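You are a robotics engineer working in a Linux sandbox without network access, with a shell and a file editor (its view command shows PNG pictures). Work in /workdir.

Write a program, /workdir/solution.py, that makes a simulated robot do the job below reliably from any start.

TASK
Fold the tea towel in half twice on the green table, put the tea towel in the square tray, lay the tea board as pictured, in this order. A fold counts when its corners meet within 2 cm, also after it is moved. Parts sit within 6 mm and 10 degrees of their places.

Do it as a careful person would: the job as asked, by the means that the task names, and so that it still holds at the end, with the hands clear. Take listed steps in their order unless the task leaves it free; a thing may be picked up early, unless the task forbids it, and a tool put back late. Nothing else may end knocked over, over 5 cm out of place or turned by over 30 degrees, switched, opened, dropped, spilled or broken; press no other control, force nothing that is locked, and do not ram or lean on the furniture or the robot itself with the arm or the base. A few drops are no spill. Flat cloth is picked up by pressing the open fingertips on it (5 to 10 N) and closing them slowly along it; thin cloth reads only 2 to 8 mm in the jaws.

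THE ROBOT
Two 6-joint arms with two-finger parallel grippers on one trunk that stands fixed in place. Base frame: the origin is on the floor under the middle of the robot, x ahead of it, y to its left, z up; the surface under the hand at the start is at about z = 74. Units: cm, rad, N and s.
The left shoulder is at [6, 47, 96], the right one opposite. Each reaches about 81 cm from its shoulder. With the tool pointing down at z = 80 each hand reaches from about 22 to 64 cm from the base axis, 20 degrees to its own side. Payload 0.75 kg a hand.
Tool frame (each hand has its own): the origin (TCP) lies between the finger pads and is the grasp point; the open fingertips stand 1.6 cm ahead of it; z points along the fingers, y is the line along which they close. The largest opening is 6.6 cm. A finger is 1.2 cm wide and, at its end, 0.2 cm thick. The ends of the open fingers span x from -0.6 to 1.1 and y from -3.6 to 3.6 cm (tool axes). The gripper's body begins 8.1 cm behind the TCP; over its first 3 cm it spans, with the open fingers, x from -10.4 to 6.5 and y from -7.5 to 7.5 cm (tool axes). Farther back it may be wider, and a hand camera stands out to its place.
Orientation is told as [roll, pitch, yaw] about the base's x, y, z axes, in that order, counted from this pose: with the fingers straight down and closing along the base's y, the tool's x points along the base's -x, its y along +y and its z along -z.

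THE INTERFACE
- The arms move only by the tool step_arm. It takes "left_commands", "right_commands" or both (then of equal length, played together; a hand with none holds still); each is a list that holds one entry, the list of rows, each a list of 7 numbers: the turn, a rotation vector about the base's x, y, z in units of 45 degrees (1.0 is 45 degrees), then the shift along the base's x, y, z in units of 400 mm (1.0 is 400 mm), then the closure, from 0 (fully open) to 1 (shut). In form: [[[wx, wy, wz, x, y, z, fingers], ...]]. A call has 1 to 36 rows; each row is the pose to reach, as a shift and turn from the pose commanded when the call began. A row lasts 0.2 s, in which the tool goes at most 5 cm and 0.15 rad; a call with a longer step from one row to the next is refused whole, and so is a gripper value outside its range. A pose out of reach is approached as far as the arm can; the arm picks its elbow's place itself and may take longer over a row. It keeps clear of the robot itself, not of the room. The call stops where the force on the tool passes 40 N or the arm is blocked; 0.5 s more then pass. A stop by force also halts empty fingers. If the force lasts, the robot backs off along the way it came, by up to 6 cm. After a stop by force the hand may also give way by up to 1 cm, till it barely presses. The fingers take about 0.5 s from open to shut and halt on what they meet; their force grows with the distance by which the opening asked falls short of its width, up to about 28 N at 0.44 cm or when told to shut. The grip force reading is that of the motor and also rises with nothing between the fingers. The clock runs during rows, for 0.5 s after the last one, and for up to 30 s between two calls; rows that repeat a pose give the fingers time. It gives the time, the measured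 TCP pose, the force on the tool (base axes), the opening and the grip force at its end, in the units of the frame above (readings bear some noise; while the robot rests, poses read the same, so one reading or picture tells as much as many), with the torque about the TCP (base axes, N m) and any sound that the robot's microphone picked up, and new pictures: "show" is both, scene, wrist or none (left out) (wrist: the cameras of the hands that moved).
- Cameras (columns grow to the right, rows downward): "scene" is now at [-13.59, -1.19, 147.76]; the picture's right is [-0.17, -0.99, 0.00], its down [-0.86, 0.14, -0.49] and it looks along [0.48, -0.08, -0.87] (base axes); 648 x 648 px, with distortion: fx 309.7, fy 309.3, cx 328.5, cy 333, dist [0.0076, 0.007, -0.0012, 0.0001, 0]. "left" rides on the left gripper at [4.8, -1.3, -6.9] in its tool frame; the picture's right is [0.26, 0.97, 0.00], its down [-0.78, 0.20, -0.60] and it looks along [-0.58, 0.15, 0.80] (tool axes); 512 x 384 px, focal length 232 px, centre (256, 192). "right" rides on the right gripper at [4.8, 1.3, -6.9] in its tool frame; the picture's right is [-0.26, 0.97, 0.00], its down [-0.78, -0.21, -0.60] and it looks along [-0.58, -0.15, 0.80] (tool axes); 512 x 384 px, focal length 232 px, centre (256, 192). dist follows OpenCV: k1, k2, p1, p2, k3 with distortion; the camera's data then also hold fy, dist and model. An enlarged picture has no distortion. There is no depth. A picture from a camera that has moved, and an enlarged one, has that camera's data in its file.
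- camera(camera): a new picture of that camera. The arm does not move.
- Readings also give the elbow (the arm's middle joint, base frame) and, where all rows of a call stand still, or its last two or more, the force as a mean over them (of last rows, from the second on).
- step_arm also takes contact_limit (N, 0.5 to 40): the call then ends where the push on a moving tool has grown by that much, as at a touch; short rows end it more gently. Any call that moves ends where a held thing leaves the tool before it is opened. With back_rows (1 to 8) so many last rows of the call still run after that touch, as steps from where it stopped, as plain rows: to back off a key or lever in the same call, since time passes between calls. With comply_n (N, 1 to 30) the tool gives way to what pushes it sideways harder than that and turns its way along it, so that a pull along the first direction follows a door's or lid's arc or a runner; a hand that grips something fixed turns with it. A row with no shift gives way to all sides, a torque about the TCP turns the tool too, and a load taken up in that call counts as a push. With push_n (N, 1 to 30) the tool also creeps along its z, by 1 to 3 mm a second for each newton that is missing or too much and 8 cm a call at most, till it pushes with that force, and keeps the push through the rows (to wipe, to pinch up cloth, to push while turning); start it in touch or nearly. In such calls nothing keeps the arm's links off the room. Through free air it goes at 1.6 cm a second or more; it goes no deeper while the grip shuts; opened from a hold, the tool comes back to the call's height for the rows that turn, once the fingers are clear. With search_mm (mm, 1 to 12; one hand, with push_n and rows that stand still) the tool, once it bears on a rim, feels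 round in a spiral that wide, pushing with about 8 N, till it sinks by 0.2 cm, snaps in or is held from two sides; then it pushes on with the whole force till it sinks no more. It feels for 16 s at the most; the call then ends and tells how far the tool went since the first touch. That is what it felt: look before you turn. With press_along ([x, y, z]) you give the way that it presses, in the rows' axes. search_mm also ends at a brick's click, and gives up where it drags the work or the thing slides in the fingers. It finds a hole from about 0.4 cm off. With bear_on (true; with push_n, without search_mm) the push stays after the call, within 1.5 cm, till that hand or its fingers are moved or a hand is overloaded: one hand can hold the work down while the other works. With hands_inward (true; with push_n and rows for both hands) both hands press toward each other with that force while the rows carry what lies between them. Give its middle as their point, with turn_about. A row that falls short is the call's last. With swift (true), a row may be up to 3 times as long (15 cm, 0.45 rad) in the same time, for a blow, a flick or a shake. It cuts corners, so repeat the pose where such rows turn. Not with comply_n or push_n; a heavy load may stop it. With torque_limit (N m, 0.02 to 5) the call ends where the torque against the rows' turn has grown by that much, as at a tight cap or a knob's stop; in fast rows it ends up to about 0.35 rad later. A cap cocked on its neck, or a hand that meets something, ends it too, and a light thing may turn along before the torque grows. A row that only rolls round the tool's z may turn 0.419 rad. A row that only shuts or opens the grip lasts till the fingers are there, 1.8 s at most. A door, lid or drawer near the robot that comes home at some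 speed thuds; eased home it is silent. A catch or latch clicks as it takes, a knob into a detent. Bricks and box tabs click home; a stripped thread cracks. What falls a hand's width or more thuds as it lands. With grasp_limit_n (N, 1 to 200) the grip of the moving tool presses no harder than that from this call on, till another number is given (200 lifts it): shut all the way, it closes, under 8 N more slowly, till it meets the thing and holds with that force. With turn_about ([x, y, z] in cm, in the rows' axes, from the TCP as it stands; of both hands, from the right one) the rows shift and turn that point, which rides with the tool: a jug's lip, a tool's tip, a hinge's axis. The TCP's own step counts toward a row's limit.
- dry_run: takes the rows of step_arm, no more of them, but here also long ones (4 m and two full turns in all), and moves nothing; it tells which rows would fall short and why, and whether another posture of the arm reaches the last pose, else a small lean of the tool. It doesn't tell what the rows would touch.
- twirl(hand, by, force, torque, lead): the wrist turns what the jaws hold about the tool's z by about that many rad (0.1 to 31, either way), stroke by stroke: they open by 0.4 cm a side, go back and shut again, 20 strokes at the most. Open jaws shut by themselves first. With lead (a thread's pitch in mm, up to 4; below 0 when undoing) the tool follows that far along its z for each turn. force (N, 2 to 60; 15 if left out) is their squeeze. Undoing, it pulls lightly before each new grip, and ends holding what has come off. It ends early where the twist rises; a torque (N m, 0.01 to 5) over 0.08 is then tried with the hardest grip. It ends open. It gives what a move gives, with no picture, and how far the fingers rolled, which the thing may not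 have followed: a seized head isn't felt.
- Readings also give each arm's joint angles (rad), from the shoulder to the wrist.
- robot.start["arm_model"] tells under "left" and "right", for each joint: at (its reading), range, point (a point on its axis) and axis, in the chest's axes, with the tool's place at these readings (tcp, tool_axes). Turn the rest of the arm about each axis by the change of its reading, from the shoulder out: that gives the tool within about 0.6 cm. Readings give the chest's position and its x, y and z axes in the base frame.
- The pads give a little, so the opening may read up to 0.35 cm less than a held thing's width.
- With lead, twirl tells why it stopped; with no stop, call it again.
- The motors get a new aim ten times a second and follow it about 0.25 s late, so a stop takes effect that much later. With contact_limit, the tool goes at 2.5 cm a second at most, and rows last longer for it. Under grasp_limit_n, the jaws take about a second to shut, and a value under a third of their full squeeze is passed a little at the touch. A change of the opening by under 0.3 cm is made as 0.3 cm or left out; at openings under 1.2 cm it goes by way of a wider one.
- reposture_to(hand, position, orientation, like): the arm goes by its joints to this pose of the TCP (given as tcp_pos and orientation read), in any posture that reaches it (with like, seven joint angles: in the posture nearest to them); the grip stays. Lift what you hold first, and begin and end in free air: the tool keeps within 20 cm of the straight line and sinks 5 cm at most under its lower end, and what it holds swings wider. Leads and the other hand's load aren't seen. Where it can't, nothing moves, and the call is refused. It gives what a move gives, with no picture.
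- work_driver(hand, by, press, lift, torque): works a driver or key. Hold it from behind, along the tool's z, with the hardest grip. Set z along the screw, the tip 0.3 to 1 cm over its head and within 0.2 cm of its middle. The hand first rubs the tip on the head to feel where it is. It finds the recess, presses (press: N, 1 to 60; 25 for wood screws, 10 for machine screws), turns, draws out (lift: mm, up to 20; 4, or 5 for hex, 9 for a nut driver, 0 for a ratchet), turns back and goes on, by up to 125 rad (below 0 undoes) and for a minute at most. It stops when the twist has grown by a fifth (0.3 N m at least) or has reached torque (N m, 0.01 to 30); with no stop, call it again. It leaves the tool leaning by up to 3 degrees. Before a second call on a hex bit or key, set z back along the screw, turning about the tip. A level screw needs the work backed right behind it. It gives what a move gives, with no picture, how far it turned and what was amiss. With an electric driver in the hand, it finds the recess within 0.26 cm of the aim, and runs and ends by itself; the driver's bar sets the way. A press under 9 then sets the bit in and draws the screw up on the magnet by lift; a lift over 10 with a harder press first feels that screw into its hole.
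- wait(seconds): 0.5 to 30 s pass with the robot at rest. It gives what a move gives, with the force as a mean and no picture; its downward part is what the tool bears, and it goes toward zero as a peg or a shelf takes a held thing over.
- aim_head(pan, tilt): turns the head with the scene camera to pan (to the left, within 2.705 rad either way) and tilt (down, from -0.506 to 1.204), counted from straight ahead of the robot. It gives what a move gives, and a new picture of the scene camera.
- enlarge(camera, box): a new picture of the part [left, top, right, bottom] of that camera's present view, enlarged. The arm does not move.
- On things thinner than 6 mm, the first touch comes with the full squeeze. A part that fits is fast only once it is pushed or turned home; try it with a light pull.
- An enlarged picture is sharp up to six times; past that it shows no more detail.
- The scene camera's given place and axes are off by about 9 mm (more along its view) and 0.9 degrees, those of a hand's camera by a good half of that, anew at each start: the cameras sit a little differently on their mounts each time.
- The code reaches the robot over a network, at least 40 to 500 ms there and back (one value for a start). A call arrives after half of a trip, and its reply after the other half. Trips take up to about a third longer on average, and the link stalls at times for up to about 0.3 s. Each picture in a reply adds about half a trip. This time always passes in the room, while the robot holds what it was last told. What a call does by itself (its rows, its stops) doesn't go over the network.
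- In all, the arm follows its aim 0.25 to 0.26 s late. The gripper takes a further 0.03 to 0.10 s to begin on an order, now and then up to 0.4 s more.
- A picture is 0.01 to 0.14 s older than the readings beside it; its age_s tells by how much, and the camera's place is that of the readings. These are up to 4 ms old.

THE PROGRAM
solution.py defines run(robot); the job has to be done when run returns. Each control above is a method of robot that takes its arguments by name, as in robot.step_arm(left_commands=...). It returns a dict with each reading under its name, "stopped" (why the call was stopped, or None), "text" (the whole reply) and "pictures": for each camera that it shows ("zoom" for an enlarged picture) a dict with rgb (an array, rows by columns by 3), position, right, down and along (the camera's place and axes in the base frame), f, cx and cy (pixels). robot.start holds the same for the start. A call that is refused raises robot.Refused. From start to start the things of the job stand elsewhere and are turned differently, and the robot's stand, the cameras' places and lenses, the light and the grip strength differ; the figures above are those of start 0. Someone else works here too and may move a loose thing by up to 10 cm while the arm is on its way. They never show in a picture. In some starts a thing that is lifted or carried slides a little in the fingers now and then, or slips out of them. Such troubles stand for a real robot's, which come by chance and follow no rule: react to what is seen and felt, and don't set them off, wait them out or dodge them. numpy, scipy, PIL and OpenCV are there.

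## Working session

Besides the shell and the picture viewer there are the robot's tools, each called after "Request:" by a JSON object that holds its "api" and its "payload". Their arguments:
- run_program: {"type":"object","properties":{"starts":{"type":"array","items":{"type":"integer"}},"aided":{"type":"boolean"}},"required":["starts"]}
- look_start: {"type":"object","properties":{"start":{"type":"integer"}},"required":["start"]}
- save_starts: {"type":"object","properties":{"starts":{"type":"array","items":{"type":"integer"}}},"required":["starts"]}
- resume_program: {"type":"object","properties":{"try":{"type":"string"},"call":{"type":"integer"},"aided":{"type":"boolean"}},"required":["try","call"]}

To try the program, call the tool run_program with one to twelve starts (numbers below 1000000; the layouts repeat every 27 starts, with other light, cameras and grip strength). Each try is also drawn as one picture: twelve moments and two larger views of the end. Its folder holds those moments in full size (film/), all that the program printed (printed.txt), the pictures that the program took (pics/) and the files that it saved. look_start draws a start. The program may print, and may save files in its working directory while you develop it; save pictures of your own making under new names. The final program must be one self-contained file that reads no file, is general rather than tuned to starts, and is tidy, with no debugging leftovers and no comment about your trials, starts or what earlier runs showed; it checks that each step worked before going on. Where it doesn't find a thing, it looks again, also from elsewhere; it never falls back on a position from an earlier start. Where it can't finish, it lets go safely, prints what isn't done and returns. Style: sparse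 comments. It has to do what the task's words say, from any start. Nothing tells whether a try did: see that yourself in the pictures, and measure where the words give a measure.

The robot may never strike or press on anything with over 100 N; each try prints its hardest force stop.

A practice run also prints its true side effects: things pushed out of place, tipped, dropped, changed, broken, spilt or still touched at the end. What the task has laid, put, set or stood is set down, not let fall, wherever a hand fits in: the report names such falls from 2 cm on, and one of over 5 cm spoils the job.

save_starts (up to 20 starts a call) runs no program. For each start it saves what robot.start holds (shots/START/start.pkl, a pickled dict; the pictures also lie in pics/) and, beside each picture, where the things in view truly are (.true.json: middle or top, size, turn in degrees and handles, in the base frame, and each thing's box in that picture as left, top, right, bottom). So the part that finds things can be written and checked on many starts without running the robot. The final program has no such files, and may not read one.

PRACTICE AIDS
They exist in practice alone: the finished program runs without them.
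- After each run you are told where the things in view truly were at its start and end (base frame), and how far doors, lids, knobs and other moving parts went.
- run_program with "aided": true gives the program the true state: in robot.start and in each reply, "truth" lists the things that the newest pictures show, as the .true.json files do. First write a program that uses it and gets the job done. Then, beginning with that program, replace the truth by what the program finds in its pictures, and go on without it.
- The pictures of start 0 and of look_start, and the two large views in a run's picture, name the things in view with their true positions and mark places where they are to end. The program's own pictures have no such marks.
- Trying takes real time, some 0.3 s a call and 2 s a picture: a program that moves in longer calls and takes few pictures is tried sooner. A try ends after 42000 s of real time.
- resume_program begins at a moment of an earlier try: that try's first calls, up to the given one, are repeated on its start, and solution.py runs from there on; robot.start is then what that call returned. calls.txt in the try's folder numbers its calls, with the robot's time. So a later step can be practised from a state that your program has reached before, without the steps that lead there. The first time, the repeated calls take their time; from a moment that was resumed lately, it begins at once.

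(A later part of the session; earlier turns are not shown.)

```bash
cd /workdir; ls; wc -l src/*.py exp/*.py; cat build.sh; cat src/a_core.py
```

```text
L.py
build.sh
calfit.py
calmod.py
calmod2.py
calplan.py
calrep.py
col.py
cv.py
data
det.py
exp
fake.py
ff.py
fr.py
fz.py
kin.py
kinfit.py
last.sh
lg.sh
mont.py
obs.pkl
off.py
pics
plans.py
potp.py
prof.py
r.sh
runs
sc.py
seq.py
shots
show_truth.py
sight.pkl
slots
solution.py
src
start0
t.py
tp.py
tp2.py
vis.py
zones.py
zz.py
   461 src/a_core.py
   195 src/b_board.py
   129 src/c_things.py
   167 src/d_scene.py
   133 src/e_porter.py
   266 src/f_hands.py
   155 src/g_cloth.py
   494 src/h_folder.py
   103 exp/dev.py
    15 exp/e1.py
     4 exp/e10.py
     6 exp/e11.py
     7 exp/e12.py
    18 exp/e13.py
    22 exp/e14.py
    25 exp/e15.py
     8 exp/e16.py
    13 exp/e17.py
    37 exp/e18.py
    12 exp/e19.py
    22 exp/e2.py
    20 exp/e20.py
    33 exp/e21.py
    22 exp/e22.py
    10 exp/e3.py
    25 exp/e4.py
     6 exp/e5.py
    24 exp/e6.py
    22 exp/e7.py
    16 exp/e8.py
    17 exp/e9.py
    67 exp/lib0.py
     1 exp/p.py
    96 exp/t2.py
    41 exp/t3.py
    10 exp/t4.py
    29 exp/t5.py
    57 exp/t6.py
    50 exp/t7.py
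    18 exp/t8.py
    86 exp/tl.py
  2942 total
#!/bin/bash
# build.sh            -> final; build.sh exp/eN.py -> with dev hooks
cd /workdir
if [ -z "$1" ]; then cat src/*.py > solution.py; else cat src/*.py exp/dev.py "$@" > solution.py; fi
python3 -c "import ast;ast.parse(open('solution.py').read())"
"""Fold the tea towel twice, put it in the tray, then lay the tea board. Units: cm, rad, N."""
from dataclasses import dataclass, replace
from functools import cache, cached_property
from itertools import islice

import cv2
import numpy as np
from scipy import ndimage
from scipy.optimize import least_squares
from scipy.sparse import coo_matrix
from scipy.sparse.csgraph import dijkstra
from scipy.spatial.distance import cdist
from scipy.spatial.transform import Rotation

TABLE = 74.0
HANDS = ("left", "right")
SHOULDER = {"left": np.array([6.0, 47.0, 96.0]), "right": np.array([6.0, -47.0, 96.0])}
UPPER_ARM, FOREARM, HAND_LENGTH = 30.585, 30.0, 20.0
TIP = 1.6
JAW = 6.6
UP = np.array([0.0, 0.0, 1.0])
FINGERS_DOWN = np.diag([-1.0, 1.0, -1.0])
FLANGE = np.array([[0.0, 0.0, 1.0], [0.0, 1.0, 0.0], [-1.0, 0.0, 0.0]])
WORK_AREA = (16.0, -70.0), (90.0, 56.0)
PARK = {"left": np.array([30.0, 45.0, 104.0]), "right": np.array([26.0, -52.0, 104.0])}


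class Trouble(Exception):
    """A step did not work out."""


# ---------------------------------------------------------------- geometry

def norm(v):
    return np.linalg.norm(v, axis=-1)


def unit(v):
    return v / np.maximum(norm(v), 1e-9)[..., None]


def wrap(angle):
    return (angle + np.pi) % (2 * np.pi) - np.pi


def heading(angle):
    return np.stack([np.cos(angle), np.sin(angle)], -1)


def angle_of(v):
    return np.arctan2(v[..., 1], v[..., 0])


def at(xy, z):
    xy = np.asarray(xy, float)[..., :2]
    return np.concatenate([xy, np.broadcast_to(z, xy.shape[:-1])[..., None]], -1)


def turn(vector):
    return cv2.Rodrigues(np.array(vector, float))[0]


def turn_vector(matrix):
    return Rotation.from_matrix(matrix).as_rotvec()


def rx(a):
    return turn([a, 0, 0])


def ry(a):
    return turn([0, a, 0])


def rz(a):
    return turn([0, 0, a])


def tool(yaw, lean=0.0, toward=0.0):
    """Tool axes: turned by yaw about the vertical, then the fingers leant toward a heading."""
    return turn([lean * np.sin(toward), -lean * np.cos(toward), 0]) @ rz(yaw) @ FINGERS_DOWN


def bearing(hand, point):
    return angle_of(np.asarray(point)[:2] - SHOULDER[hand][:2])


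def lean_and_yaw(hand, position, axes):
    """Split tool axes into a lean vector and a yaw on the branch that the wrist can roll to."""
    side = np.cross(-UP, axes[:, 2])
    lean = unit(side) * np.arctan2(norm(side), -axes[2, 2])
    yaw = angle_of((turn(-lean) @ axes @ FINGERS_DOWN)[:, 0])
    waist = bearing(hand, position - HAND_LENGTH * axes[:, 2])
    return np.append(lean[:2], waist + wrap(yaw - waist))


def forward(hand, q):
    waist = rz(q[0])
    forearm = waist @ ry(q[1] + q[2] - np.pi / 2)
    wrist = SHOULDER[hand] + UPPER_ARM * (waist @ ry(q[1]))[:, 2] + FOREARM * forearm[:, 0]
    axes = forearm @ rx(q[3]) @ ry(q[4]) @ rx(q[5]) @ FLANGE
    return wrist + HAND_LENGTH * axes[:, 2], axes


def inverse(hand, position, axes):
    wrist = position - HAND_LENGTH * axes[:, 2] - SHOULDER[hand]
    waist = angle_of(wrist)
    cosine = (wrist @ wrist - UPPER_ARM ** 2 - FOREARM ** 2) / (2 * UPPER_ARM * FOREARM)
    elbow = np.arccos(np.clip(cosine, -1, 1))
    shoulder = (np.arctan2(norm(wrist[:2]), wrist[2])
                - np.arctan2(FOREARM * np.sin(elbow), UPPER_ARM + FOREARM * np.cos(elbow)))
    m = (rz(waist) @ ry(shoulder + elbow - np.pi / 2)).T @ axes @ FLANGE.T
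    return np.array([waist, shoulder, elbow, np.arctan2(m[1, 0], -m[2, 0]),
                     np.arccos(np.clip(m[0, 0], -1, 1)), np.arctan2(m[0, 1], m[0, 2])])


# An arm's errors: six encoder offsets, turn and shift of its camera, shift and tilt of its base, the shoulder's sag.
ARM_SPREAD = np.r_[0.012, 0.008, 0.008, 0.04, 0.03, 0.05, [0.007] * 3, [0.4] * 3, 0.45, 0.25, 0.12, 0.003, 0.003, 0.001]
ARM_USUAL = np.r_[np.zeros(17), 0.0015]


def joint_errors(q, errors):
    moment = np.sin(q[1]) + 0.7 * np.sin(q[1] + q[2]) + 0.2 * np.sin(q[1] + q[2] + q[4])
    return errors[:6] + [0, errors[17] * moment, 0, 0, 0, 0]


def true_pose(hand, position, axes, errors):
    q = inverse(hand, position, axes)
    position, axes = forward(hand, q + joint_errors(q, errors))
    tilt = turn([errors[15], errors[16], 0])
    return SHOULDER[hand] + errors[12:15] + tilt @ (position - SHOULDER[hand]), tilt @ axes


def nominal_pose(hand, position, axes, errors):
    tilt = turn([errors[15], errors[16], 0]).T
    q = inverse(hand, SHOULDER[hand] + tilt @ (position - SHOULDER[hand] - errors[12:15]), tilt @ axes)
    return forward(hand, q - joint_errors(q, errors))


def friction(q):
    """How far each joint trails its aim while it slides."""
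    return np.array([0.0027, 0.0128 + 0.0116 * abs(np.sin(q[1])), 0.008, 0.0015, 0.004, 0.0026])


def sag(q):
    return np.array([0.0, 0.03 * np.sin(q[1]), 0.0, 0.0, 0.0, 0.0])


def within_limits(aims):
    """Split the steps of all hands where one is too long for a row."""
    split = {hand: rows[:1] for hand, rows in aims.items()}
    for k in range(len(next(iter(aims.values()))) - 1):
        steps = {hand: (rows[k + 1][0] - rows[k][0], turn_vector(rows[k + 1][1] @ rows[k][1].T))
                 for hand, rows in aims.items()}
        count = 1 + int(max(max(norm(shift) / 4.9, norm(spin) / 0.147) for shift, spin in steps.values()))
        for hand, (shift, spin) in steps.items():
            position, axes, _ = aims[hand][k]
            split[hand] += [(position + part * shift, turn(part * spin) @ axes, aims[hand][k + 1][2])
                            for part in np.arange(1, count + 1) / count]
    return split


def strain(hand, position, axes):
    """How near a pose is to the arm's limits: 0 is easy, above 1 is out of reach."""
    q = inverse(hand, position, axes)
    stretch = norm(position - HAND_LENGTH * axes[:, 2] - SHOULDER[hand])
    return max(0.0, (stretch - 55) / 4.3, (21 - stretch) / 4, (q[1] - 1.25) / 0.14, (abs(q[3]) - 1.0) / 0.6,
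               (q[4] - 1.8) / 0.27, (0.45 - q[4]) / 0.25, (abs(q[5]) - 2.2) / 0.6)


def lean_to_reach(hand, point, stretch=58.0):
    """The least outward lean that brings the TCP to a point."""
    toward = bearing(hand, point)
    for lean in np.arange(0, 1.3, 0.02):
        if norm(point - HAND_LENGTH * tool(0, lean, toward)[:, 2] - SHOULDER[hand]) < stretch:
            break
    return lean


def reaching(hand, point, yaw):
    return tool(yaw, lean_to_reach(hand, point), bearing(hand, point))


# ---------------------------------------------------------------- pictures

class View:
    """A picture with its pinhole camera; axes holds right, down and along as columns."""

    def __init__(self, rgb, f, centre, position, axes, green=None):
        self.rgb, self.f, self.centre = rgb, f, np.asarray(centre, float)
        self.position, self.axes, self.green = position, axes, green

    @classmethod
    def of(cls, picture):
        u, _, v = np.linalg.svd(np.stack([picture[k] for k in ("right", "down", "along")], 1))
        return cls(picture["rgb"], picture["f"], [picture["cx"] - 0.5, picture["cy"] - 0.5],
                   np.array(picture["position"], float), u @ v)

    def placed(self, position, axes, green=None):
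        return View(self.rgb, self.f, self.centre, position, axes, green)

    def table_colour(self):
        colours = Grid(*WORK_AREA, 0.5).rectify(self, self.rgb, TABLE).reshape(-1, 3).astype(np.float32)
        red, green, blue = colours.T
        return np.median(colours[(2 * green > 1.06 * (red + blue)) & (green > 0.95 * red) & (green > 40)], 0) + 2

    @cached_property
    def levels(self):
        """Log colours, with the green table at zero."""
        return np.log((cv2.GaussianBlur(self.rgb.astype(np.float32), (0, 0), 1.0) + 2) / self.green)

    @cached_property
    def tones(self):
        light = self.levels[..., 1]
        red, blue = self.levels[..., 0] - light, self.levels[..., 2] - light
        grey = (red > 0.06) & (red < 0.3) & (blue > -0.08) & (blue < 0.3)
        clay = (red > 0.4) & (red + blue > 0.33)
        cloth = (red + blue > 0.12) & (red < 0.26) & (blue > 0.0)
        masks = {"green": np.hypot(red, blue) < 0.085, "clay": clay, "dark clay": clay & (light < -1.45),
                 "wood": (blue < -0.25) & (np.abs(red + blue) < 0.2), "white": grey & (light > -0.45),
                 "steel": grey | ((light < -1.2) & (red < 0.4) & (blue > -0.1)), "cloth": cloth,
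                 "blue": cloth & (blue > 0.125), "navy": cloth & (blue > 0.33), "lit": light > -0.4,
                 "seen": self.rgb.max(-1) > 0}
        return {name: mask.astype(np.float32) for name, mask in masks.items()}

    def project(self, points):
        local = (points - self.position) @ self.axes
        return self.centre + self.f * local[..., :2] / np.maximum(local[..., 2:], 0.1)

    def ray(self, pixels):
        return at((np.asarray(pixels) - self.centre) / self.f, 1.0) @ self.axes.T

    def on_plane(self, pixels, z):
        rays = self.ray(pixels)
        return self.position + rays * ((z - self.position[2]) / np.minimum(rays[..., 2:], -1e-3))

    def pixels_per_cm(self, points):
        return self.f / np.maximum((points - self.position) @ self.axes[:, 2], 0.1)

    def inside(self, pixels, margin=1):
        return np.all((pixels >= margin) & (pixels < np.array(self.rgb.shape[1::-1]) - 1 - margin), -1)


def sample(image, pixels):
    pixels = np.asarray(pixels, np.float32)
    return cv2.remap(image, pixels[..., 0], pixels[..., 1], cv2.INTER_LINEAR)


def disc(radius):
    size = 2 * int(round(radius)) + 1
    return cv2.getStructuringElement(cv2.MORPH_ELLIPSE, (size, size))


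def grown(mask, radius):
    return cv2.dilate(np.uint8(mask), disc(radius)) > 0


def shrunk(mask, radius):
    return cv2.erode(np.uint8(mask), disc(radius)) > 0


class Grid:
    """A patch of a level plane as an array: rows along x, columns along y."""

    def __init__(self, low, high, step):
        self.low, self.step = np.asarray(low, float), step
        axes = [np.arange(a, b, step) for a, b in zip(low, high)]
        self.xy = np.stack(np.meshgrid(*axes, indexing="ij"), -1)
        self.shape = self.xy.shape[:2]

    def rectify(self, view, image, z):
        return sample(image, view.project(at(self.xy, z)))

    def read(self, image, xy):
        index = (np.asarray(xy)[..., :2] - self.low) / self.step
        flat = ndimage.map_coordinates(image, index.reshape(-1, 2).T, order=1)
        return flat.reshape(index.shape[:-1])

    def index(self, xy):
        index = np.round((np.asarray(xy)[..., :2] - self.low) / self.step).astype(int)
        return tuple(np.moveaxis(np.clip(index, 0, np.array(self.shape) - 1), -1, 0))

    def distance_to(self, mask):
        return cv2.distanceTransform(np.uint8(~mask), cv2.DIST_L2, cv2.DIST_MASK_PRECISE).clip(0, 1e3) * self.step

    def outline(self, mask):
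        return self.low + self.step * cv2.convexHull(np.argwhere(mask).astype(np.int32))[:, 0]

    def peak(self, image):
        return self.xy[np.unravel_index(np.argmax(image), self.shape)]

    def ring_mean(self, image, inner, outer):
        n = int(outer / self.step) + 1
        radius = np.hypot(*np.mgrid[-n:n + 1, -n:n + 1]) * self.step
        kernel = ((radius >= inner) & (radius <= outer)).astype(np.float32)
        return cv2.filter2D(image.astype(np.float32), -1, kernel / kernel.sum(), borderType=cv2.BORDER_CONSTANT)


# ---------------------------------------------------------------- the robot

class Rig:
    """The robot in true coordinates: readings and commands pass through the calibration."""

    def __init__(self, robot):
        self.robot, self.reading = robot, robot.start
        self.errors = {hand: ARM_USUAL for hand in HANDS}
        self.head_errors = np.zeros(6)
        self.closure = {hand: 0.0 for hand in HANDS}
        self.aim = {hand: self.joints(hand) - sag(self.joints(hand)) for hand in HANDS}
        self.lens = {name: View.of(picture) for name, picture in robot.start["pictures"].items()}
        self.green = {name: view.table_colour() for name, view in self.lens.items()}
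        self.mount = {}
        for hand in HANDS:
            position, axes = self.read_pose(hand)
            self.mount[hand] = (axes.T @ (self.lens[hand].position - position), axes.T @ self.lens[hand].axes)

    def read_pose(self, hand):
        axes = Rotation.from_euler("xyz", self.reading[hand + "_orientation"]).as_matrix() @ FINGERS_DOWN
        return np.array(self.reading[hand + "_tcp_pos"]), axes

    def pose(self, hand):
        return true_pose(hand, *self.read_pose(hand), self.errors[hand])

    def position(self, hand):
        return self.pose(hand)[0]

    def axes(self, hand):
        return self.pose(hand)[1]

    def opening(self, hand):
        return self.reading[hand + "_opening"]

    def true_camera(self, camera, view, errors=None):
        """Where a camera really is, given the place that came with its picture."""
        if camera == "scene":
            errors = self.head_errors if errors is None else errors
            return view.position + errors[3:], turn(errors[:3]) @ view.axes
        errors = self.errors[camera] if errors is None else errors
        offset, turned = self.mount[camera]
        axes = view.axes @ turned.T
        position, axes = true_pose(camera, view.position - axes @ offset, axes, errors)
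        return position + axes @ (offset + errors[9:12]), axes @ turned @ turn(errors[6:9])

    def calibrated(self, camera, view):
        return view.placed(*self.true_camera(camera, view), self.green[camera])

    def camera_now(self, camera):
        lens = self.lens[camera]
        if camera != "scene":
            position, axes = self.read_pose(camera)
            lens = lens.placed(position + axes @ self.mount[camera][0], axes @ self.mount[camera][1])
        return self.calibrated(camera, lens)

    def aim_head(self, pan, tilt):
        self.reading = self.robot.aim_head(pan=pan, tilt=tilt)
        self.lens["scene"] = View.of(self.reading["pictures"]["scene"])

    def raw_look(self, camera, points, margin=0.0):
        """A picture enlarged on some points, with a margin in cm round them."""
        lens = self.camera_now(camera)
        size = np.array(lens.rgb.shape[1::-1])
        points = np.reshape(points, (-1, 3))
        pixels, pad = lens.project(points), margin * lens.pixels_per_cm(points)[:, None]
        low, high = (pixels - pad).min(0), (pixels + pad).max(0)
        box = size * np.clip(np.max((high - low) / size), 1 / 6, 1)
        if box[0] > 0.9 * size[0] and camera != "scene":
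            return View.of(self.robot.camera(camera=camera)["pictures"][camera])
        corner = np.clip((low + high - box) / 2, 0, size - box)
        reply = self.robot.enlarge(camera=camera, box=[int(v) for v in (*corner, *(corner + box))])
        return View.of(reply["pictures"]["zoom"])

    def look(self, camera, points, margin=0.0):
        return self.calibrated(camera, self.raw_look(camera, points, margin))

    def raw_panorama(self):
        """The whole work area as one sharp picture of the scene camera."""
        tiles = [self.raw_look("scene", at([[21, y + 19], [21, y - 19], [96, y]], TABLE), 2) for y in (-44, -6, 32)]
        f = max(tile.f for tile in tiles)
        lows = [-tile.centre * f / tile.f for tile in tiles]
        highs = [low + np.array(tile.rgb.shape[1::-1]) * f / tile.f for low, tile in zip(lows, tiles)]
        origin = np.min(lows, 0)
        size = tuple((np.max(highs, 0) - origin).astype(int).tolist())
        canvas = np.zeros((size[1], size[0], 3), np.uint8)
        for tile, low in zip(tiles, lows):
            affine = np.c_[np.eye(2) * f / tile.f, low - origin]
            covered = cv2.warpAffine(np.full(tile.rgb.shape[:2], 255, np.uint8), affine, size) == 255
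            canvas[covered] = cv2.warpAffine(tile.rgb, affine, size)[covered]
        return View(canvas, f, -origin, tiles[0].position, tiles[0].axes)

    def joints(self, hand):
        return inverse(hand, *self.read_pose(hand))

    def play(self, tracks, **options):
        """Run rows of true (position, axes, closure) for one or both hands; tells why it stopped."""
        before = {hand: self.joints(hand) for hand in tracks}
        aims, ends = {}, {}
        for hand, rows in tracks.items():
            q = before[hand]
            slack = np.clip(q - sag(q) - self.aim[hand], -friction(q), friction(q))
            aims[hand] = [(*forward(hand, q - slack - sag(q)), self.closure[hand])]
            for position, axes, closure in rows:
                last, q = q, inverse(hand, *nominal_pose(hand, position, axes, self.errors[hand]))
                slack = np.clip(slack - 8 * wrap(q - last), -friction(q), friction(q))
                aims[hand].append((*forward(hand, q - slack - sag(q)), closure))
            ends[hand] = q, slack
        stopped = self.send(within_limits(aims), options)
        for hand in tracks:
            q, (end, slack) = self.joints(hand), ends[hand]
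            slid = (np.abs(q - before[hand]) > 0.004) & (np.abs(slack) >= friction(end)) | ("push_n" in options)
            self.aim[hand] = q - sag(q) - np.clip(slack + ~slid * (q - end), -friction(q), friction(q))
        return stopped

    def send(self, aims, options):
        for first in range(0, len(next(iter(aims.values()))) - 1, 36):
            commands = {}
            for hand, rows in aims.items():
                (position, axes, _), *rows = rows[first:first + 37]
                commands[hand + "_commands"] = [[
                    [*(turn_vector(a @ axes.T) / (np.pi / 4)).tolist(), *((p - position) / 40).tolist(),
                     float(np.clip(closure, 0, 1))] for p, a, closure in rows]]
                self.closure[hand] = rows[-1][2]
            self.reading = self.robot.step_arm(**commands, **options)
            if self.reading["stopped"]:
                return self.reading["stopped"]
        return None

    def move(self, goals, speed=4.2, spin=0.125, rows=1, **options):
        """Go through waypoints (position, axes, opening) in straight lines; None keeps a value."""
        state = {}
        for hand in goals:
            position, axes = self.pose(hand)
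            state[hand] = np.r_[position, lean_and_yaw(hand, position, axes), self.closure[hand]]
        tracks = {hand: [] for hand in goals}
        for waypoints in zip(*goals.values()):
            ends = {}
            for hand, (position, axes, opening) in zip(goals, waypoints):
                end = ends[hand] = state[hand].copy()
                if position is not None:
                    end[:3] = position
                if axes is not None:
                    end[3:6] = lean_and_yaw(hand, end[:3], axes)
                if opening is not None:
                    end[6] = 1 - opening / JAW
            count = int(np.ceil(max(rows, *(max(norm((ends[h] - state[h])[:3]) / speed,
                                                norm((ends[h] - state[h])[3:6]) / spin) for h in goals))))
            for hand in goals:
                for s in np.linspace(state[hand], ends[hand], count + 1)[1:]:
                    tracks[hand].append((s[:3], turn([s[3], s[4], 0]) @ tool(s[5]), s[6]))
            state = ends
        return self.play(tracks, **options)

    def go(self, hand, position=None, axes=None, opening=None, **options):
        return self.move({hand: [(position, axes, opening)]}, **options)

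    def park(self, hands=HANDS):
        goals = {}
        for hand in hands:
            position = self.position(hand)
            raised = at(position, max(position[2], 92))
            goals[hand] = [(raised, None, None), (PARK[hand], tool(bearing(hand, PARK[hand])), JAW)]
        self.move(goals)
```

```bash
cd /workdir; cat src/h_folder.py
```

```text
# ---------------------------------------------------------------- handling the towel

PAD = np.array([0.5, 0.0, TIP])
SIDE = {"left": 1, "right": -1}
AHEAD = np.array([1.0, 0.0])
PRESSING = {"press_along": [0, 0, -1]}
PITCHES = np.radians([0, 12, 22, 30, 36, 42, 48, 54, -12, -22, -30])
CARRY_PITCHES = np.radians([12, 22, 30, 36, 42])
TRAIL = 9.0
DRIFT = 0.6
INSET = 3.6


def touching(point, axes):
    return point - axes @ PAD, axes


def holding(hand, xy, height, yaw, lean=np.zeros(2)):
    """The pose with the fingertips at a point, leant along a vector and as much farther out as the reach needs."""
    point = at(xy, TABLE + height)
    leans = lean + np.arange(0, 1.3, 0.01)[:, None] * heading(bearing(hand, point))
    fingers = at(unit(leans) * np.sin(norm(leans))[:, None], -np.cos(norm(leans)))
    stretch = norm(point - (HAND_LENGTH + TIP) * fingers - SHOULDER[hand])
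    lean = leans[np.argmin(np.maximum(stretch, 57.0))]
    return touching(point, tool(yaw, norm(lean), angle_of(lean)))


def hand_gap(step):
    left, right = (position + gripper_points(4.0)[0] @ axes.T for position, axes in step.values())
    return cdist(left, right).min()


def inward_lean(span):
    """How far two hands have to lean toward each other to pinch a span apart without touching."""
    return np.clip(1.0 - 0.034 * span, 0.25, 0.75)


def blend(first, last, part):
    return first + part * (last - first)


@dataclass
class Grip:
    """A place to pinch the cloth. The fingers close across the yaw and lean along it."""
    xy: np.ndarray
    yaw: float
    pitch: float = 0.0
    tilt: float = 0.0
    floor: float = TABLE

    def pose(self, height=0.0):
        axes = turn(self.tilt * at(heading(self.yaw), 0.0)) @ tool(self.yaw, self.pitch, self.yaw)
        return touching(at(self.xy, self.floor + height + 0.6 * abs(np.sin(self.pitch))), axes)

    @property
    def lean(self):
        return self.pitch * heading(self.yaw)


def poses(grips, height=0.0):
    return {hand: grip.pose(height) for hand, grip in grips.items()}


class Folder:
    """Spreads the towel, folds it twice and lays it in the tray."""

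    def __init__(self, rig, scene, porter):
        self.rig, self.scene, self.porter = rig, scene, porter
        self.place = scene.folding_place()
        self.home = self.place - 2.3 * AHEAD
        self.room = self.free = None

    def prepare(self, area=False):
        """Look over the table, clear the folding place and see how the towel lies."""
        self.scene.survey()
        self.porter.clear(within(at(self.place, 0.0), FOLDING_SIZE, MAP.xy) | area)
        self.map_room()
        if not self.scene.towel.any():
            raise Trouble("the towel is not in sight")
        return self.look(MAP.outline(self.scene.towel))

    def map_room(self):
        heights = self.scene.heights(towel=0)
        self.room = Room(heights)
        self.free = MAP.distance_to((heights > TABLE) | ~self.scene.ground)

    def crowding(self, middle, size):
        """What it costs to let the towel cover a rectangle that comes near other things or the table's edge."""
        return 5 * max(0, 1.5 - self.free[within(at(middle, 0.0), np.array(size), MAP.xy)].min()) ** 2

    def look(self, points, margin=3.0, floor=TABLE):
        view = self.rig.look("scene", at(points, floor), margin)
        middle = (np.min(points, 0) + np.max(points, 0)) / 2
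        return Cloth(view, middle, floor, grown(self.scene.pixels_of_things(view), 3), self.scene.ground)

    def effort(self, steps, opening=4.0, apart=2.4):
        """What a series of poses of one or both hands costs; infinite if one is blocked or out of reach."""
        worst = max(strain(hand, *pose) for step in steps for hand, pose in step.items())
        if worst > 1:
            return np.inf
        spare = min(self.room.spare(*pose, opening) for step in steps for pose in step.values())
        gap = min(hand_gap(step) for step in steps) if len(steps[0]) == 2 else np.inf
        if spare < 0.1 or gap < apart:
            return np.inf
        return 1.5 * worst ** 2 + 3 * max(0, 1 - spare) + 0.5 * max(0, 4 - gap)

    def grips_at(self, hand, xy, yaw, turns=(0.0,), pitches=PITCHES, floor=TABLE):
        """The ways to pinch at a point with their costs, the best first."""
        grips = [(Grip(xy, yaw + turned, pitch, floor=floor), 1.5 * abs(turned) + abs(pitch)) for turned in turns for pitch in pitches]
        ways = [(cost + self.effort([{hand: grip.pose()}]), grip) for grip, cost in grips]
        return sorted((way for way in ways if way[0] < np.inf), key=lambda way: way[0])

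    def follow(self, steps, **options):
        """Go through poses; tells whether that went undisturbed."""
        return not self.rig.move({hand: [(*step[hand], None) for step in steps] for hand in steps[0]}, **options)

    def lift(self, steps):
        """Go through poses after a pinch. The first one takes the pressure off, so that the others are met."""
        return self.follow(steps[:1], speed=1.5) and self.follow(steps[1:], speed=2.5, spin=0.09)

    def tips(self, hand):
        position, axes = self.rig.pose(hand)
        return position + axes @ PAD

    def holds(self, hand):
        return self.rig.closure[hand] == 1 and 0.08 < self.rig.opening(hand) < 2.0

    def hover(self, grips, width):
        self.rig.move({hand: [(*grip.pose(15), width), (*grip.pose(4), None)] for hand, grip in grips.items()})

    def press(self, grips, push):
        """Bring the fingertips down on the cloth; tells whether nothing was in the way."""
        aims = {hand: replace(grip, xy=grip.xy - DRIFT * heading(bearing(hand, grip.xy))) for hand, grip in grips.items()}
        if not all(self.follow([poses(aims, height)], rows=2) for height in (2, 0.7)):
            return False
        self.rig.move({hand: [(None, None, None)] for hand in grips}, rows=5, push_n=push, **PRESSING)
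        return True

    def pinch(self, grips, width):
        """Press the open fingertips on the cloth and close them."""
        rig = self.rig
        self.hover(grips, width)
        empty = grips
        for attempt in range(3):
            if not self.press(empty, 6.0 + attempt):
                return False
            rig.move({hand: [(None, None, 0.0)] for hand in empty}, rows=6, push_n=6.0 + attempt, grasp_limit_n=200, **PRESSING)
            empty = {hand: grip for hand, grip in empty.items() if not self.holds(hand)}
            if not empty:
                break
            rig.move({hand: [(rig.position(hand) + 3 * UP, None, None), (None, None, width + 0.4 * (attempt + 1))]
                      for hand in empty}, rows=2)
        return not empty

    def release(self, hands, width=3.0, sweep=np.zeros(2)):
        """Open the fingers, moving by sweep meanwhile, and take the hands away."""
        rig = self.rig
        dips = {hand: width / 2 * abs(rig.axes(hand)[2, 1]) for hand in hands}
        rig.move({hand: [(rig.position(hand) + at(sweep, dips[hand]), None, width)] for hand in hands}, rows=4)
        self.leave(hands)

    def unpinch(self, hands, width):
        """Open the fingers while they press on the cloth, which irons out what they held."""
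        self.rig.move({hand: [(None, None, None)] for hand in hands}, rows=4, push_n=3.0, **PRESSING)
        self.rig.move({hand: [(None, None, width)] for hand in hands}, rows=6, push_n=3.0, **PRESSING)
        self.leave(hands)

    def leave(self, hands):
        rig = self.rig
        rig.move({hand: [(rig.position(hand) + 3 * UP - 3 * rig.axes(hand)[:, 2], None, None)] for hand in hands}, rows=2)
        rig.park()

    def put_down(self):
        """Lay down whatever the hands still hold, on the folding place."""
        rig = self.rig
        hands = [hand for hand in HANDS if self.holds(hand)]
        if len(hands) == 1 and self.tips(hands[0])[2] > TABLE + 8:
            rig.park([other(hands[0])])
            return self.trail(hands[0])
        if hands:
            rig.move({hand: [(rig.position(hand) - max(self.tips(hand)[2] - TABLE - 2, 0) * UP, None, None)]
                      for hand in hands}, speed=2.5)
        return self.release(HANDS)

    # ------------------------------------------------------------ spreading

    def fetch(self, cloth):
        """Press on the crumpled towel and slide it to where both hands reach all round it."""
        goal = np.array([self.place[0] + 1, np.clip(0, self.place[1] - 5, self.place[1] + 5)])
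        ways = [(cost + self.effort([{hand: replace(grip, xy=goal).pose()}]), hand, grip) for hand in HANDS
                for cost, grip in self.grips_at(hand, cloth.middle, bearing(hand, cloth.middle), (0.0, -0.3, 0.3))[:4]]
        cost, hand, grip = min(ways, key=lambda way: way[0], default=(np.inf,) * 3)
        if cost == np.inf or norm(goal - cloth.middle) < 4:
            return False
        self.hover({hand: grip}, JAW)
        if self.press({hand: grip}, 3.0):
            self.rig.go(hand, at(goal - cloth.middle, 0.0) + self.rig.position(hand), speed=1.0, push_n=3.0, **PRESSING)
        self.leave([hand])
        return True

    def trail(self, hand):
        """Let the towel hang from one hand and draw it out across the folding place."""
        yaw = bearing(hand, self.place)
        lift = [{hand: holding(hand, blend(self.tips(hand)[:2], self.place, 0.7), 33, yaw)}]
        strokes = [[{hand: holding(hand, self.place + along * direction, height, yaw)}
                    for along, height in ((-12, 38), (-12, 38), (-9, 29), (-1, 19), (7, 9), (11, 4), (11, 1.5))]
                   for direction in heading(np.arange(0.4, 6.3, np.pi / 4))]
        if self.follow(lift, speed=3):
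            self.follow(min(strokes, key=self.effort), speed=2.2)
        self.release([hand])

    def spread_by_one(self, cloth, attempt):
        """Draw the towel out by a corner, or by what looks most like one."""
        ways = []
        for index, bend, match in cloth.tips:
            xy = cloth.outline[index] + (4.5 if match > 0.9 else 2.5) * left_of(cloth.tangents[index])
            for hand in HANDS:
                for cost, grip in self.grips_at(hand, xy, bearing(hand, xy), (0.0, -0.6, 0.6))[:1]:
                    ways.append((0.1 * cost - match - 0.1 * bend - 0.3 * (match > 0.9), hand, grip))
        if not ways:
            raise Trouble("the towel is out of reach")
        _, hand, grip = sorted(ways, key=lambda way: way[0])[attempt % 3 % len(ways)]
        if self.pinch({hand: grip}, 3.6):
            above = holding(hand, blend(grip.xy, cloth.middle, 0.6), 18, grip.yaw, grip.lean)
            self.follow([{hand: grip.pose(4)}, {hand: above}], speed=2.5)
        self.put_down()

    def hanging(self, ahead, height, span):
        """Both hands holding the towel across the folding place, some way ahead of its middle."""
        return {hand: holding(hand, self.place + [ahead, side * span / 2], height, -side * np.pi / 2,
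                              [0, -side * inward_lean(span)]) for hand, side in SIDE.items()}

    def lifting(self, grips, middle):
        """From the pinches up to where the towel hangs free, across the folding place."""
        centre = (grips["left"].xy + grips["right"].xy) / 2
        chord = grips["left"].xy - grips["right"].xy
        span, spin = norm(chord) - 0.6, wrap(np.pi / 2 - angle_of(chord))
        steps = [poses(grips, 3)]
        for xy, height, part in ((blend(centre, middle, 0.3), 10, 0.05), (blend(centre, middle, 0.7), 18, 0.2),
                                 (blend(middle, self.place, 0.2), 24, 0.4), (blend(middle, self.place, 0.5), 28, 0.6),
                                 (blend(middle, self.place, 0.8), 30, 0.8), (self.place, 30, 1.0)):
            across = heading(angle_of(chord) + part * spin)
            steps.append({})
            for hand, side in SIDE.items():
                grip = grips[hand]
                yaw = grip.yaw + part * (spin + wrap(-side * np.pi / 2 - spin - grip.yaw))
                lean = blend(grip.lean, -side * inward_lean(span) * across, min(1, 2 * part))
                steps[-1][hand] = holding(hand, xy + side * span / 2 * across, height, yaw, lean)
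        return steps

    def laying(self, span, sense):
        """The stroke that lays the hanging towel down, as long as the hands reach; None if they never do.

        Coming down, the hands go back a little, so that the hem and its corners do not get under the towel.
        """
        drop = TOWEL - INSET - 1.7
        parts = np.array([0, 0, 0.04, 0.17, 0.35, 0.58, 0.78, 0.92, 0.98, 0.9, 1])
        heights = (drop + 5, drop + 5, drop + 2.8, drop, drop - 3.7, drop - 8.2, 10.5, 7, 4.5, 1.0, 0.7)
        for most in (17, 15, 13, 11.5, 10, 8, 6, 4):
            first, last = (-17, min(14.2 - INSET, most)) if sense > 0 else (most, INSET - 16.2)
            steps = [self.hanging(ahead, height, span) for ahead, height in zip(blend(first, last, parts), heights)]
            if self.effort(steps, 3.0) < np.inf:
                return steps
        return None

    def plan_spreading(self, cloth):
        """The best way to lift the towel with both hands: the grips, the sense of the stroke, whether it is taut."""
        @cache
        def ways(hand, index, sector):
            xy = cloth.outline[index] + INSET * left_of(cloth.tangents[index])
            return self.grips_at(hand, xy, sector * 0.05, (0.0, -0.25, 0.25, -0.5, 0.5))[:16]

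        best, plan = -np.inf, None
        for worth, first, second, taut in islice(cloth.pairs(), 120):
            if worth < best + 2:
                break
            along = angle_of(cloth.outline[second] - cloth.outline[first])
            yaws = along + np.clip(wrap(angle_of(cloth.tangents[[first, second]]) - along), -0.5, 0.5) + [0, np.pi]
            for sense, hands in ((1, HANDS[::-1]), (-1, HANDS)):
                if sense * np.sin(along) < -0.2:
                    continue
                choices = [ways(hand, index, round(yaw / 0.05)) for hand, index, yaw in zip(hands, (first, second), yaws)]
                both = sorted(((a + b, dict(sorted(zip(hands, (one, two))))) for a, one in choices[0] for b, two in choices[1]),
                              key=lambda way: way[0])
                for cost, grips in islice((way for way in both if hand_gap(poses(way[1])) > 2.8), 3):
                    cost += self.effort(self.lifting(grips, cloth.middle), 0.5) + 2.5 * (sense < 0)
                    if worth - cost > best:
                        best, plan = worth - cost, (grips, sense, taut)
        return plan

    def span(self):
        return norm(self.tips("left") - self.tips("right"))

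    def stretch(self):
        """Draw the hands apart till the cloth between them holds them back."""
        span = self.span()
        while span < 23 and all(map(self.holds, HANDS)):
            before = span
            stopped = not self.follow([self.hanging(0, 30, span + 2)], rows=3)
            span = self.span()
            if stopped or span < before + 1.0:
                return span - 1.0
        return span

    def spread_by_two(self, cloth, grips, sense, taut):
        """Lift the towel with both hands and lay it down in one stroke that smooths it."""
        if self.pinch(grips, 3.4) and self.lift(self.lifting(grips, cloth.middle)):
            stroke = self.laying(self.span() if taut else self.stretch(), sense)
            if stroke and all(map(self.holds, HANDS)) and self.follow(stroke, speed=2.2):
                return self.unpinch(HANDS, 4.4) if INSET > 3 else self.release(HANDS)
        return self.put_down()

    def lies_flat(self, cloth, leniency):
        if cloth.area < 0.88 * TOWEL ** 2:
            return False
        sides, stray, lack = cloth.flaws(TOWEL, TOWEL)
        return np.abs(sides).max() < 1.6 * leniency and stray < 1.3 * leniency and lack < 1.5 * leniency

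    def spread(self):
        cloth = self.prepare()
        if cloth.area < 0.6 * TOWEL ** 2 and self.fetch(cloth):
            cloth = self.prepare()
        for attempt in range(12):
            if self.lies_flat(cloth, 1 + 0.1 * attempt):
                return cloth
            plan = self.plan_spreading(cloth)
            if plan:
                self.spread_by_two(cloth, *plan)
            else:
                self.spread_by_one(cloth, attempt)
            cloth = self.prepare()
        raise Trouble("the towel could not be spread")

    # ------------------------------------------------------------ folding

    def halving(self, grips, strip):
        """Lift the towel by its middle line, turn that to point ahead and lay both halves down to its left."""
        centre = (grips["left"].xy + grips["right"].xy) / 2
        chord = grips["right"].xy - grips["left"].xy

        def step(xy, height, part):
            yaw = blend(angle_of(chord), 0.0, part)
            return {hand: holding(hand, xy - side * (norm(chord) / 2 - 0.2) * heading(yaw), height, yaw,
                                  blend(grips[hand].lean, 0.4 * (side > 0) * heading(yaw), part))
                    for hand, side in SIDE.items()}

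        start = strip + [0, 9.5]
        lift = [step(centre, height, 0) for height in (3, 10, 16)]
        lift += [step(blend(centre, start, part), 16, part) for part in (*np.linspace(0.1, 1, 10), 1, 1)]
        stroke = ((8, 13), (2, 8.5), (-3, 4), (-6.5, 1.5), (-6.6, 0.7))
        return lift, [step(strip + [0, y], height, 1) for y, height in stroke]

    def fold_once(self, cloth):
        middles, across = cloth.middle_line()
        grips = {}
        for hand, middle in zip(HANDS, middles):
            ways = self.grips_at(hand, middle + 1.9 * SIDE[hand] * across + 0.6 * left_of(across), angle_of(across))
            if not ways:
                return False
            grips[hand] = ways[0][1]
        plans = []
        for shift in np.arange(-8, 8.1, 2):
            strip = self.home + [0, shift]
            lift, lay = self.halving(grips, strip)
            later = self.effort([{hand: Grip(strip + [0, 5 * side], -side * np.pi / 2, 0.6).pose() for hand, side in SIDE.items()}],
                                apart=1.0)
            later = min(later, 20) + self.crowding(strip + [0, 1], (TOWEL, 16)) + 0.05 * abs(shift)
            plans.append((self.effort([poses(grips)] + lift + lay, 3.0) + later, lift, lay))
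        cost, lift, lay = min(plans, key=lambda plan: plan[0])
        if cost < np.inf and self.pinch(grips, 3.0) and self.lift(lift) and self.follow(lay, speed=1.5):
            self.release(HANDS)
            return True
        self.put_down()
        return False

    def quartering(self, grips, span, crease):
        """Lift the halved towel by its middle line and draw it out toward a crease, both halves trailing.

        The hands tilt as far back as they can: that keeps the layers from shifting on each other as they bend.
        """
        centre, yaw = (grips["left"].xy + grips["right"].xy) / 2, grips["left"].yaw

        def step(xy, height, tilt=0.0, yaw=-np.pi / 2):
            both = {hand: Grip(xy - side * span / 2 * heading(yaw), yaw + np.pi * (side < 0), 0.57, -side * tilt)
                    .pose(height - 1.5 * (side > 0)) for hand, side in SIDE.items()}
            hard = max(strain(hand, *pose) for hand, pose in both.items()) > 0.7
            return step(xy, height, tilt - 0.05) if hard and tilt > 0 else both

        lift = [step(centre, height, yaw=yaw) for height in (5, 10, 16)] + [step(crease - 15 * AHEAD, 16)] * 3
        stroke = ((-14.5, 13, 0), (-11, 10, 0.35), (-7.5, 8, 0.7), (-3.5, 6.8, 1.0), (-1.2, 4.3, 0.8), (0, 2, 0.55))
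        return lift, [step(crease + ahead * AHEAD, height, tilt) for ahead, height, tilt in stroke]

    def fold_again(self, cloth):
        """The right hand raises a ridge in both layers, the left one takes its other end, and both fold along it."""
        middles, across = cloth.middle_line()
        right = Grip(middles[1] - 3.1 * across, angle_of(-across), 0.56)
        pulled = Grip(right.xy + 1.3 * across, right.yaw, right.pitch)
        left = Grip(middles[0] + 2.5 * across, angle_of(across), 0.72)
        grips = {"left": left, "right": pulled}
        plans = []
        for ahead in (-2.0, -0.5, 1.5):
            for aside in np.arange(-6, 10, 3):
                crease = self.place + [ahead, aside]
                later = min(self.plan_drawing(crease - 7 * AHEAD, AHEAD, hasty=True)[0], 20)
                lift, lay = self.quartering(grips, 10.0, crease)
                later += self.crowding(crease - 7 * AHEAD, (16, 15)) + 0.1 * abs(ahead + 0.5)
                plans.append((self.effort(lift + lay, 1.0, 1.0) + later, crease))
        cost, crease = min(plans, key=lambda plan: plan[0])
        cost += self.effort([{"right": right.pose()}]) + self.effort([{"left": left.pose(), "right": pulled.pose(4)}])
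        if (cost < np.inf and self.pinch({"right": right}, 3.7)
                and self.lift([{"right": right.pose(2)}, {"right": pulled.pose(4)}])
                and self.pinch({"left": left}, 4.9)):
            lift, lay = self.quartering(grips, (self.tips("right") - self.tips("left"))[:2] @ across + 0.3, crease)
            if self.lift(lift) and self.follow(lay, speed=1.8):
                self.release(HANDS, 3.0, 1.3 * AHEAD)
                return True
        self.put_down()
        return False

    def coax(self, edge, inward, step, floor):
        """Draw a top layer that lies a step short up to the edge: one finger pins the layers below, the other slides it."""
        rig, width = self.rig, step + 2.2
        xy = edge + (0.6 + width / 2) * inward
        ways = [way for facing in (-1, 1) for way in self.grips_at("left", xy, angle_of(facing * left_of(inward)), floor=floor)]
        if not ways:
            return
        grips = {"left": min(ways, key=lambda way: way[0])[1]}
        self.hover(grips, width)
        if self.press(grips, 3.0):
            rig.move({"left": [(None, None, width - step + 0.5)]}, rows=4, push_n=3.0, **PRESSING)
        rig.go("left", rig.position("left") + 3 * UP, rows=2)
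        rig.park()

    # ------------------------------------------------------------ into the tray

    def drawing(self, grip, outward, onward, swing):
        """Draw the folded towel by its crease, like a trailer, over the tray's rim till it lies along onward.

        Gives the poses, the patch of table that the towel sweeps, and how sharply it turns.
        """
        first, last = grip.xy - TRAIL * outward, self.scene.tray[:2] + (5.3 - TRAIL) * onward
        t, reach = np.linspace(0, 1, 18)[:, None], swing * norm(last - first)
        axle = ((1 - t) ** 2 * ((1 + 2 * t) * first + 3 * t * reach * outward)
                + t ** 2 * ((3 - 2 * t) * last - 1.2 * (1 - t) * norm(last - first) * onward))
        facing = np.vstack([outward, unit(np.gradient(axle, axis=0))[1:-1], onward])
        way = axle + TRAIL * facing
        to_go = np.cumsum(norm(np.diff(way, axis=0, append=way[-1:]))[::-1])[::-1]
        heights = np.interp(to_go, [0, 2.5, 10, 22, 29], [1.3, 2.5, 5.8, 6.0, 2.5])
        tilts = np.interp(to_go, [0, 4, 0.6 * to_go[0], to_go[0]], [0.1, 0.4, 0.4, 0.0])
        turns = np.unwrap(wrap(angle_of(facing) - angle_of(outward)))
        steps = [{"left": holding("left", xy, height, grip.yaw + turned, grip.pitch * heading(grip.yaw + turned) + tilt * along)}
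                 for xy, along, turned, height, tilt in zip(way, facing, turns, heights, tilts)]
        swept = np.zeros(MAP.shape, np.uint8)
        for middle, along in zip(way - 5.3 * facing, facing):
            fill_hull(swept, np.stack(MAP.index(on_board(np.append(middle, angle_of(along)), 17 * SQUARE))[::-1], 1))
        return steps, swept > 0, np.abs(np.diff(turns)).sum()

    def plan_drawing(self, middle, outward, hasty=False):
        """The best way into the tray for the folded towel: its cost, the grip, the poses, the patch swept, the last heading."""
        scene = self.scene
        things = [MAP.index(thing.foot) + (thing.kind.span,) for thing in scene.loose]
        plans = [(np.inf,) * 5]
        for cost, grip in self.grips_at("left", middle + 5.8 * outward, angle_of(-left_of(outward)), pitches=CARRY_PITCHES)[:2 - hasty]:
            grip.tilt = -0.05
            for askew in (0.0, 0.25, 0.7) if hasty else (-0.3, -0.15, 0.0, 0.2, 0.35, 0.7, 1.25, 1.55):
                for swing in (0.3,) if hasty else (0.15, 0.3, 0.45):
                    onward = heading(np.pi / 2 + wrap(4 * scene.tray[2]) / 4 - askew)
                    steps, swept, turning = self.drawing(grip, outward, onward, swing)
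                    gap = MAP.distance_to(swept)
                    hindrance = 2 * sum(gap[row, column] < span for row, column, span in things)
                    hindrance += 0.5 * np.sum(swept & (scene.clutter > TABLE + 1)) + 0.02 * np.sum(swept & ~scene.ground)
                    fit = 1.5 * np.sin(2 * askew) ** 4 + 0.8 * turning + 2 * abs(swing - 0.3)
                    plans.append((cost + self.effort(steps, 1.0) + hindrance + fit, grip, steps, swept, onward))
        return min(plans, key=lambda plan: plan[0])

    def to_tray(self, cloth):
        for cleared in (False, True):
            near_left, near_right, far_right, far_left = cloth.corners
            outward = left_of(unit(near_right - near_left))
            middle = cloth.corners.mean(0)
            middle += (((near_left + near_right) / 2 - middle) @ outward + 7.2) * outward
            cost, grip, steps, swept, onward = self.plan_drawing(middle, outward)
            if cost == np.inf:
                raise Trouble("there is no way to the tray")
            if cleared or not self.porter.standing_in(swept):
                break
            cloth = self.prepare(swept)
        if self.pinch({"left": grip}, 5.0) and self.lift(steps):
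            self.release(["left"], 2.8, 1.4 * onward)
            return True
        self.put_down()
        return False
```

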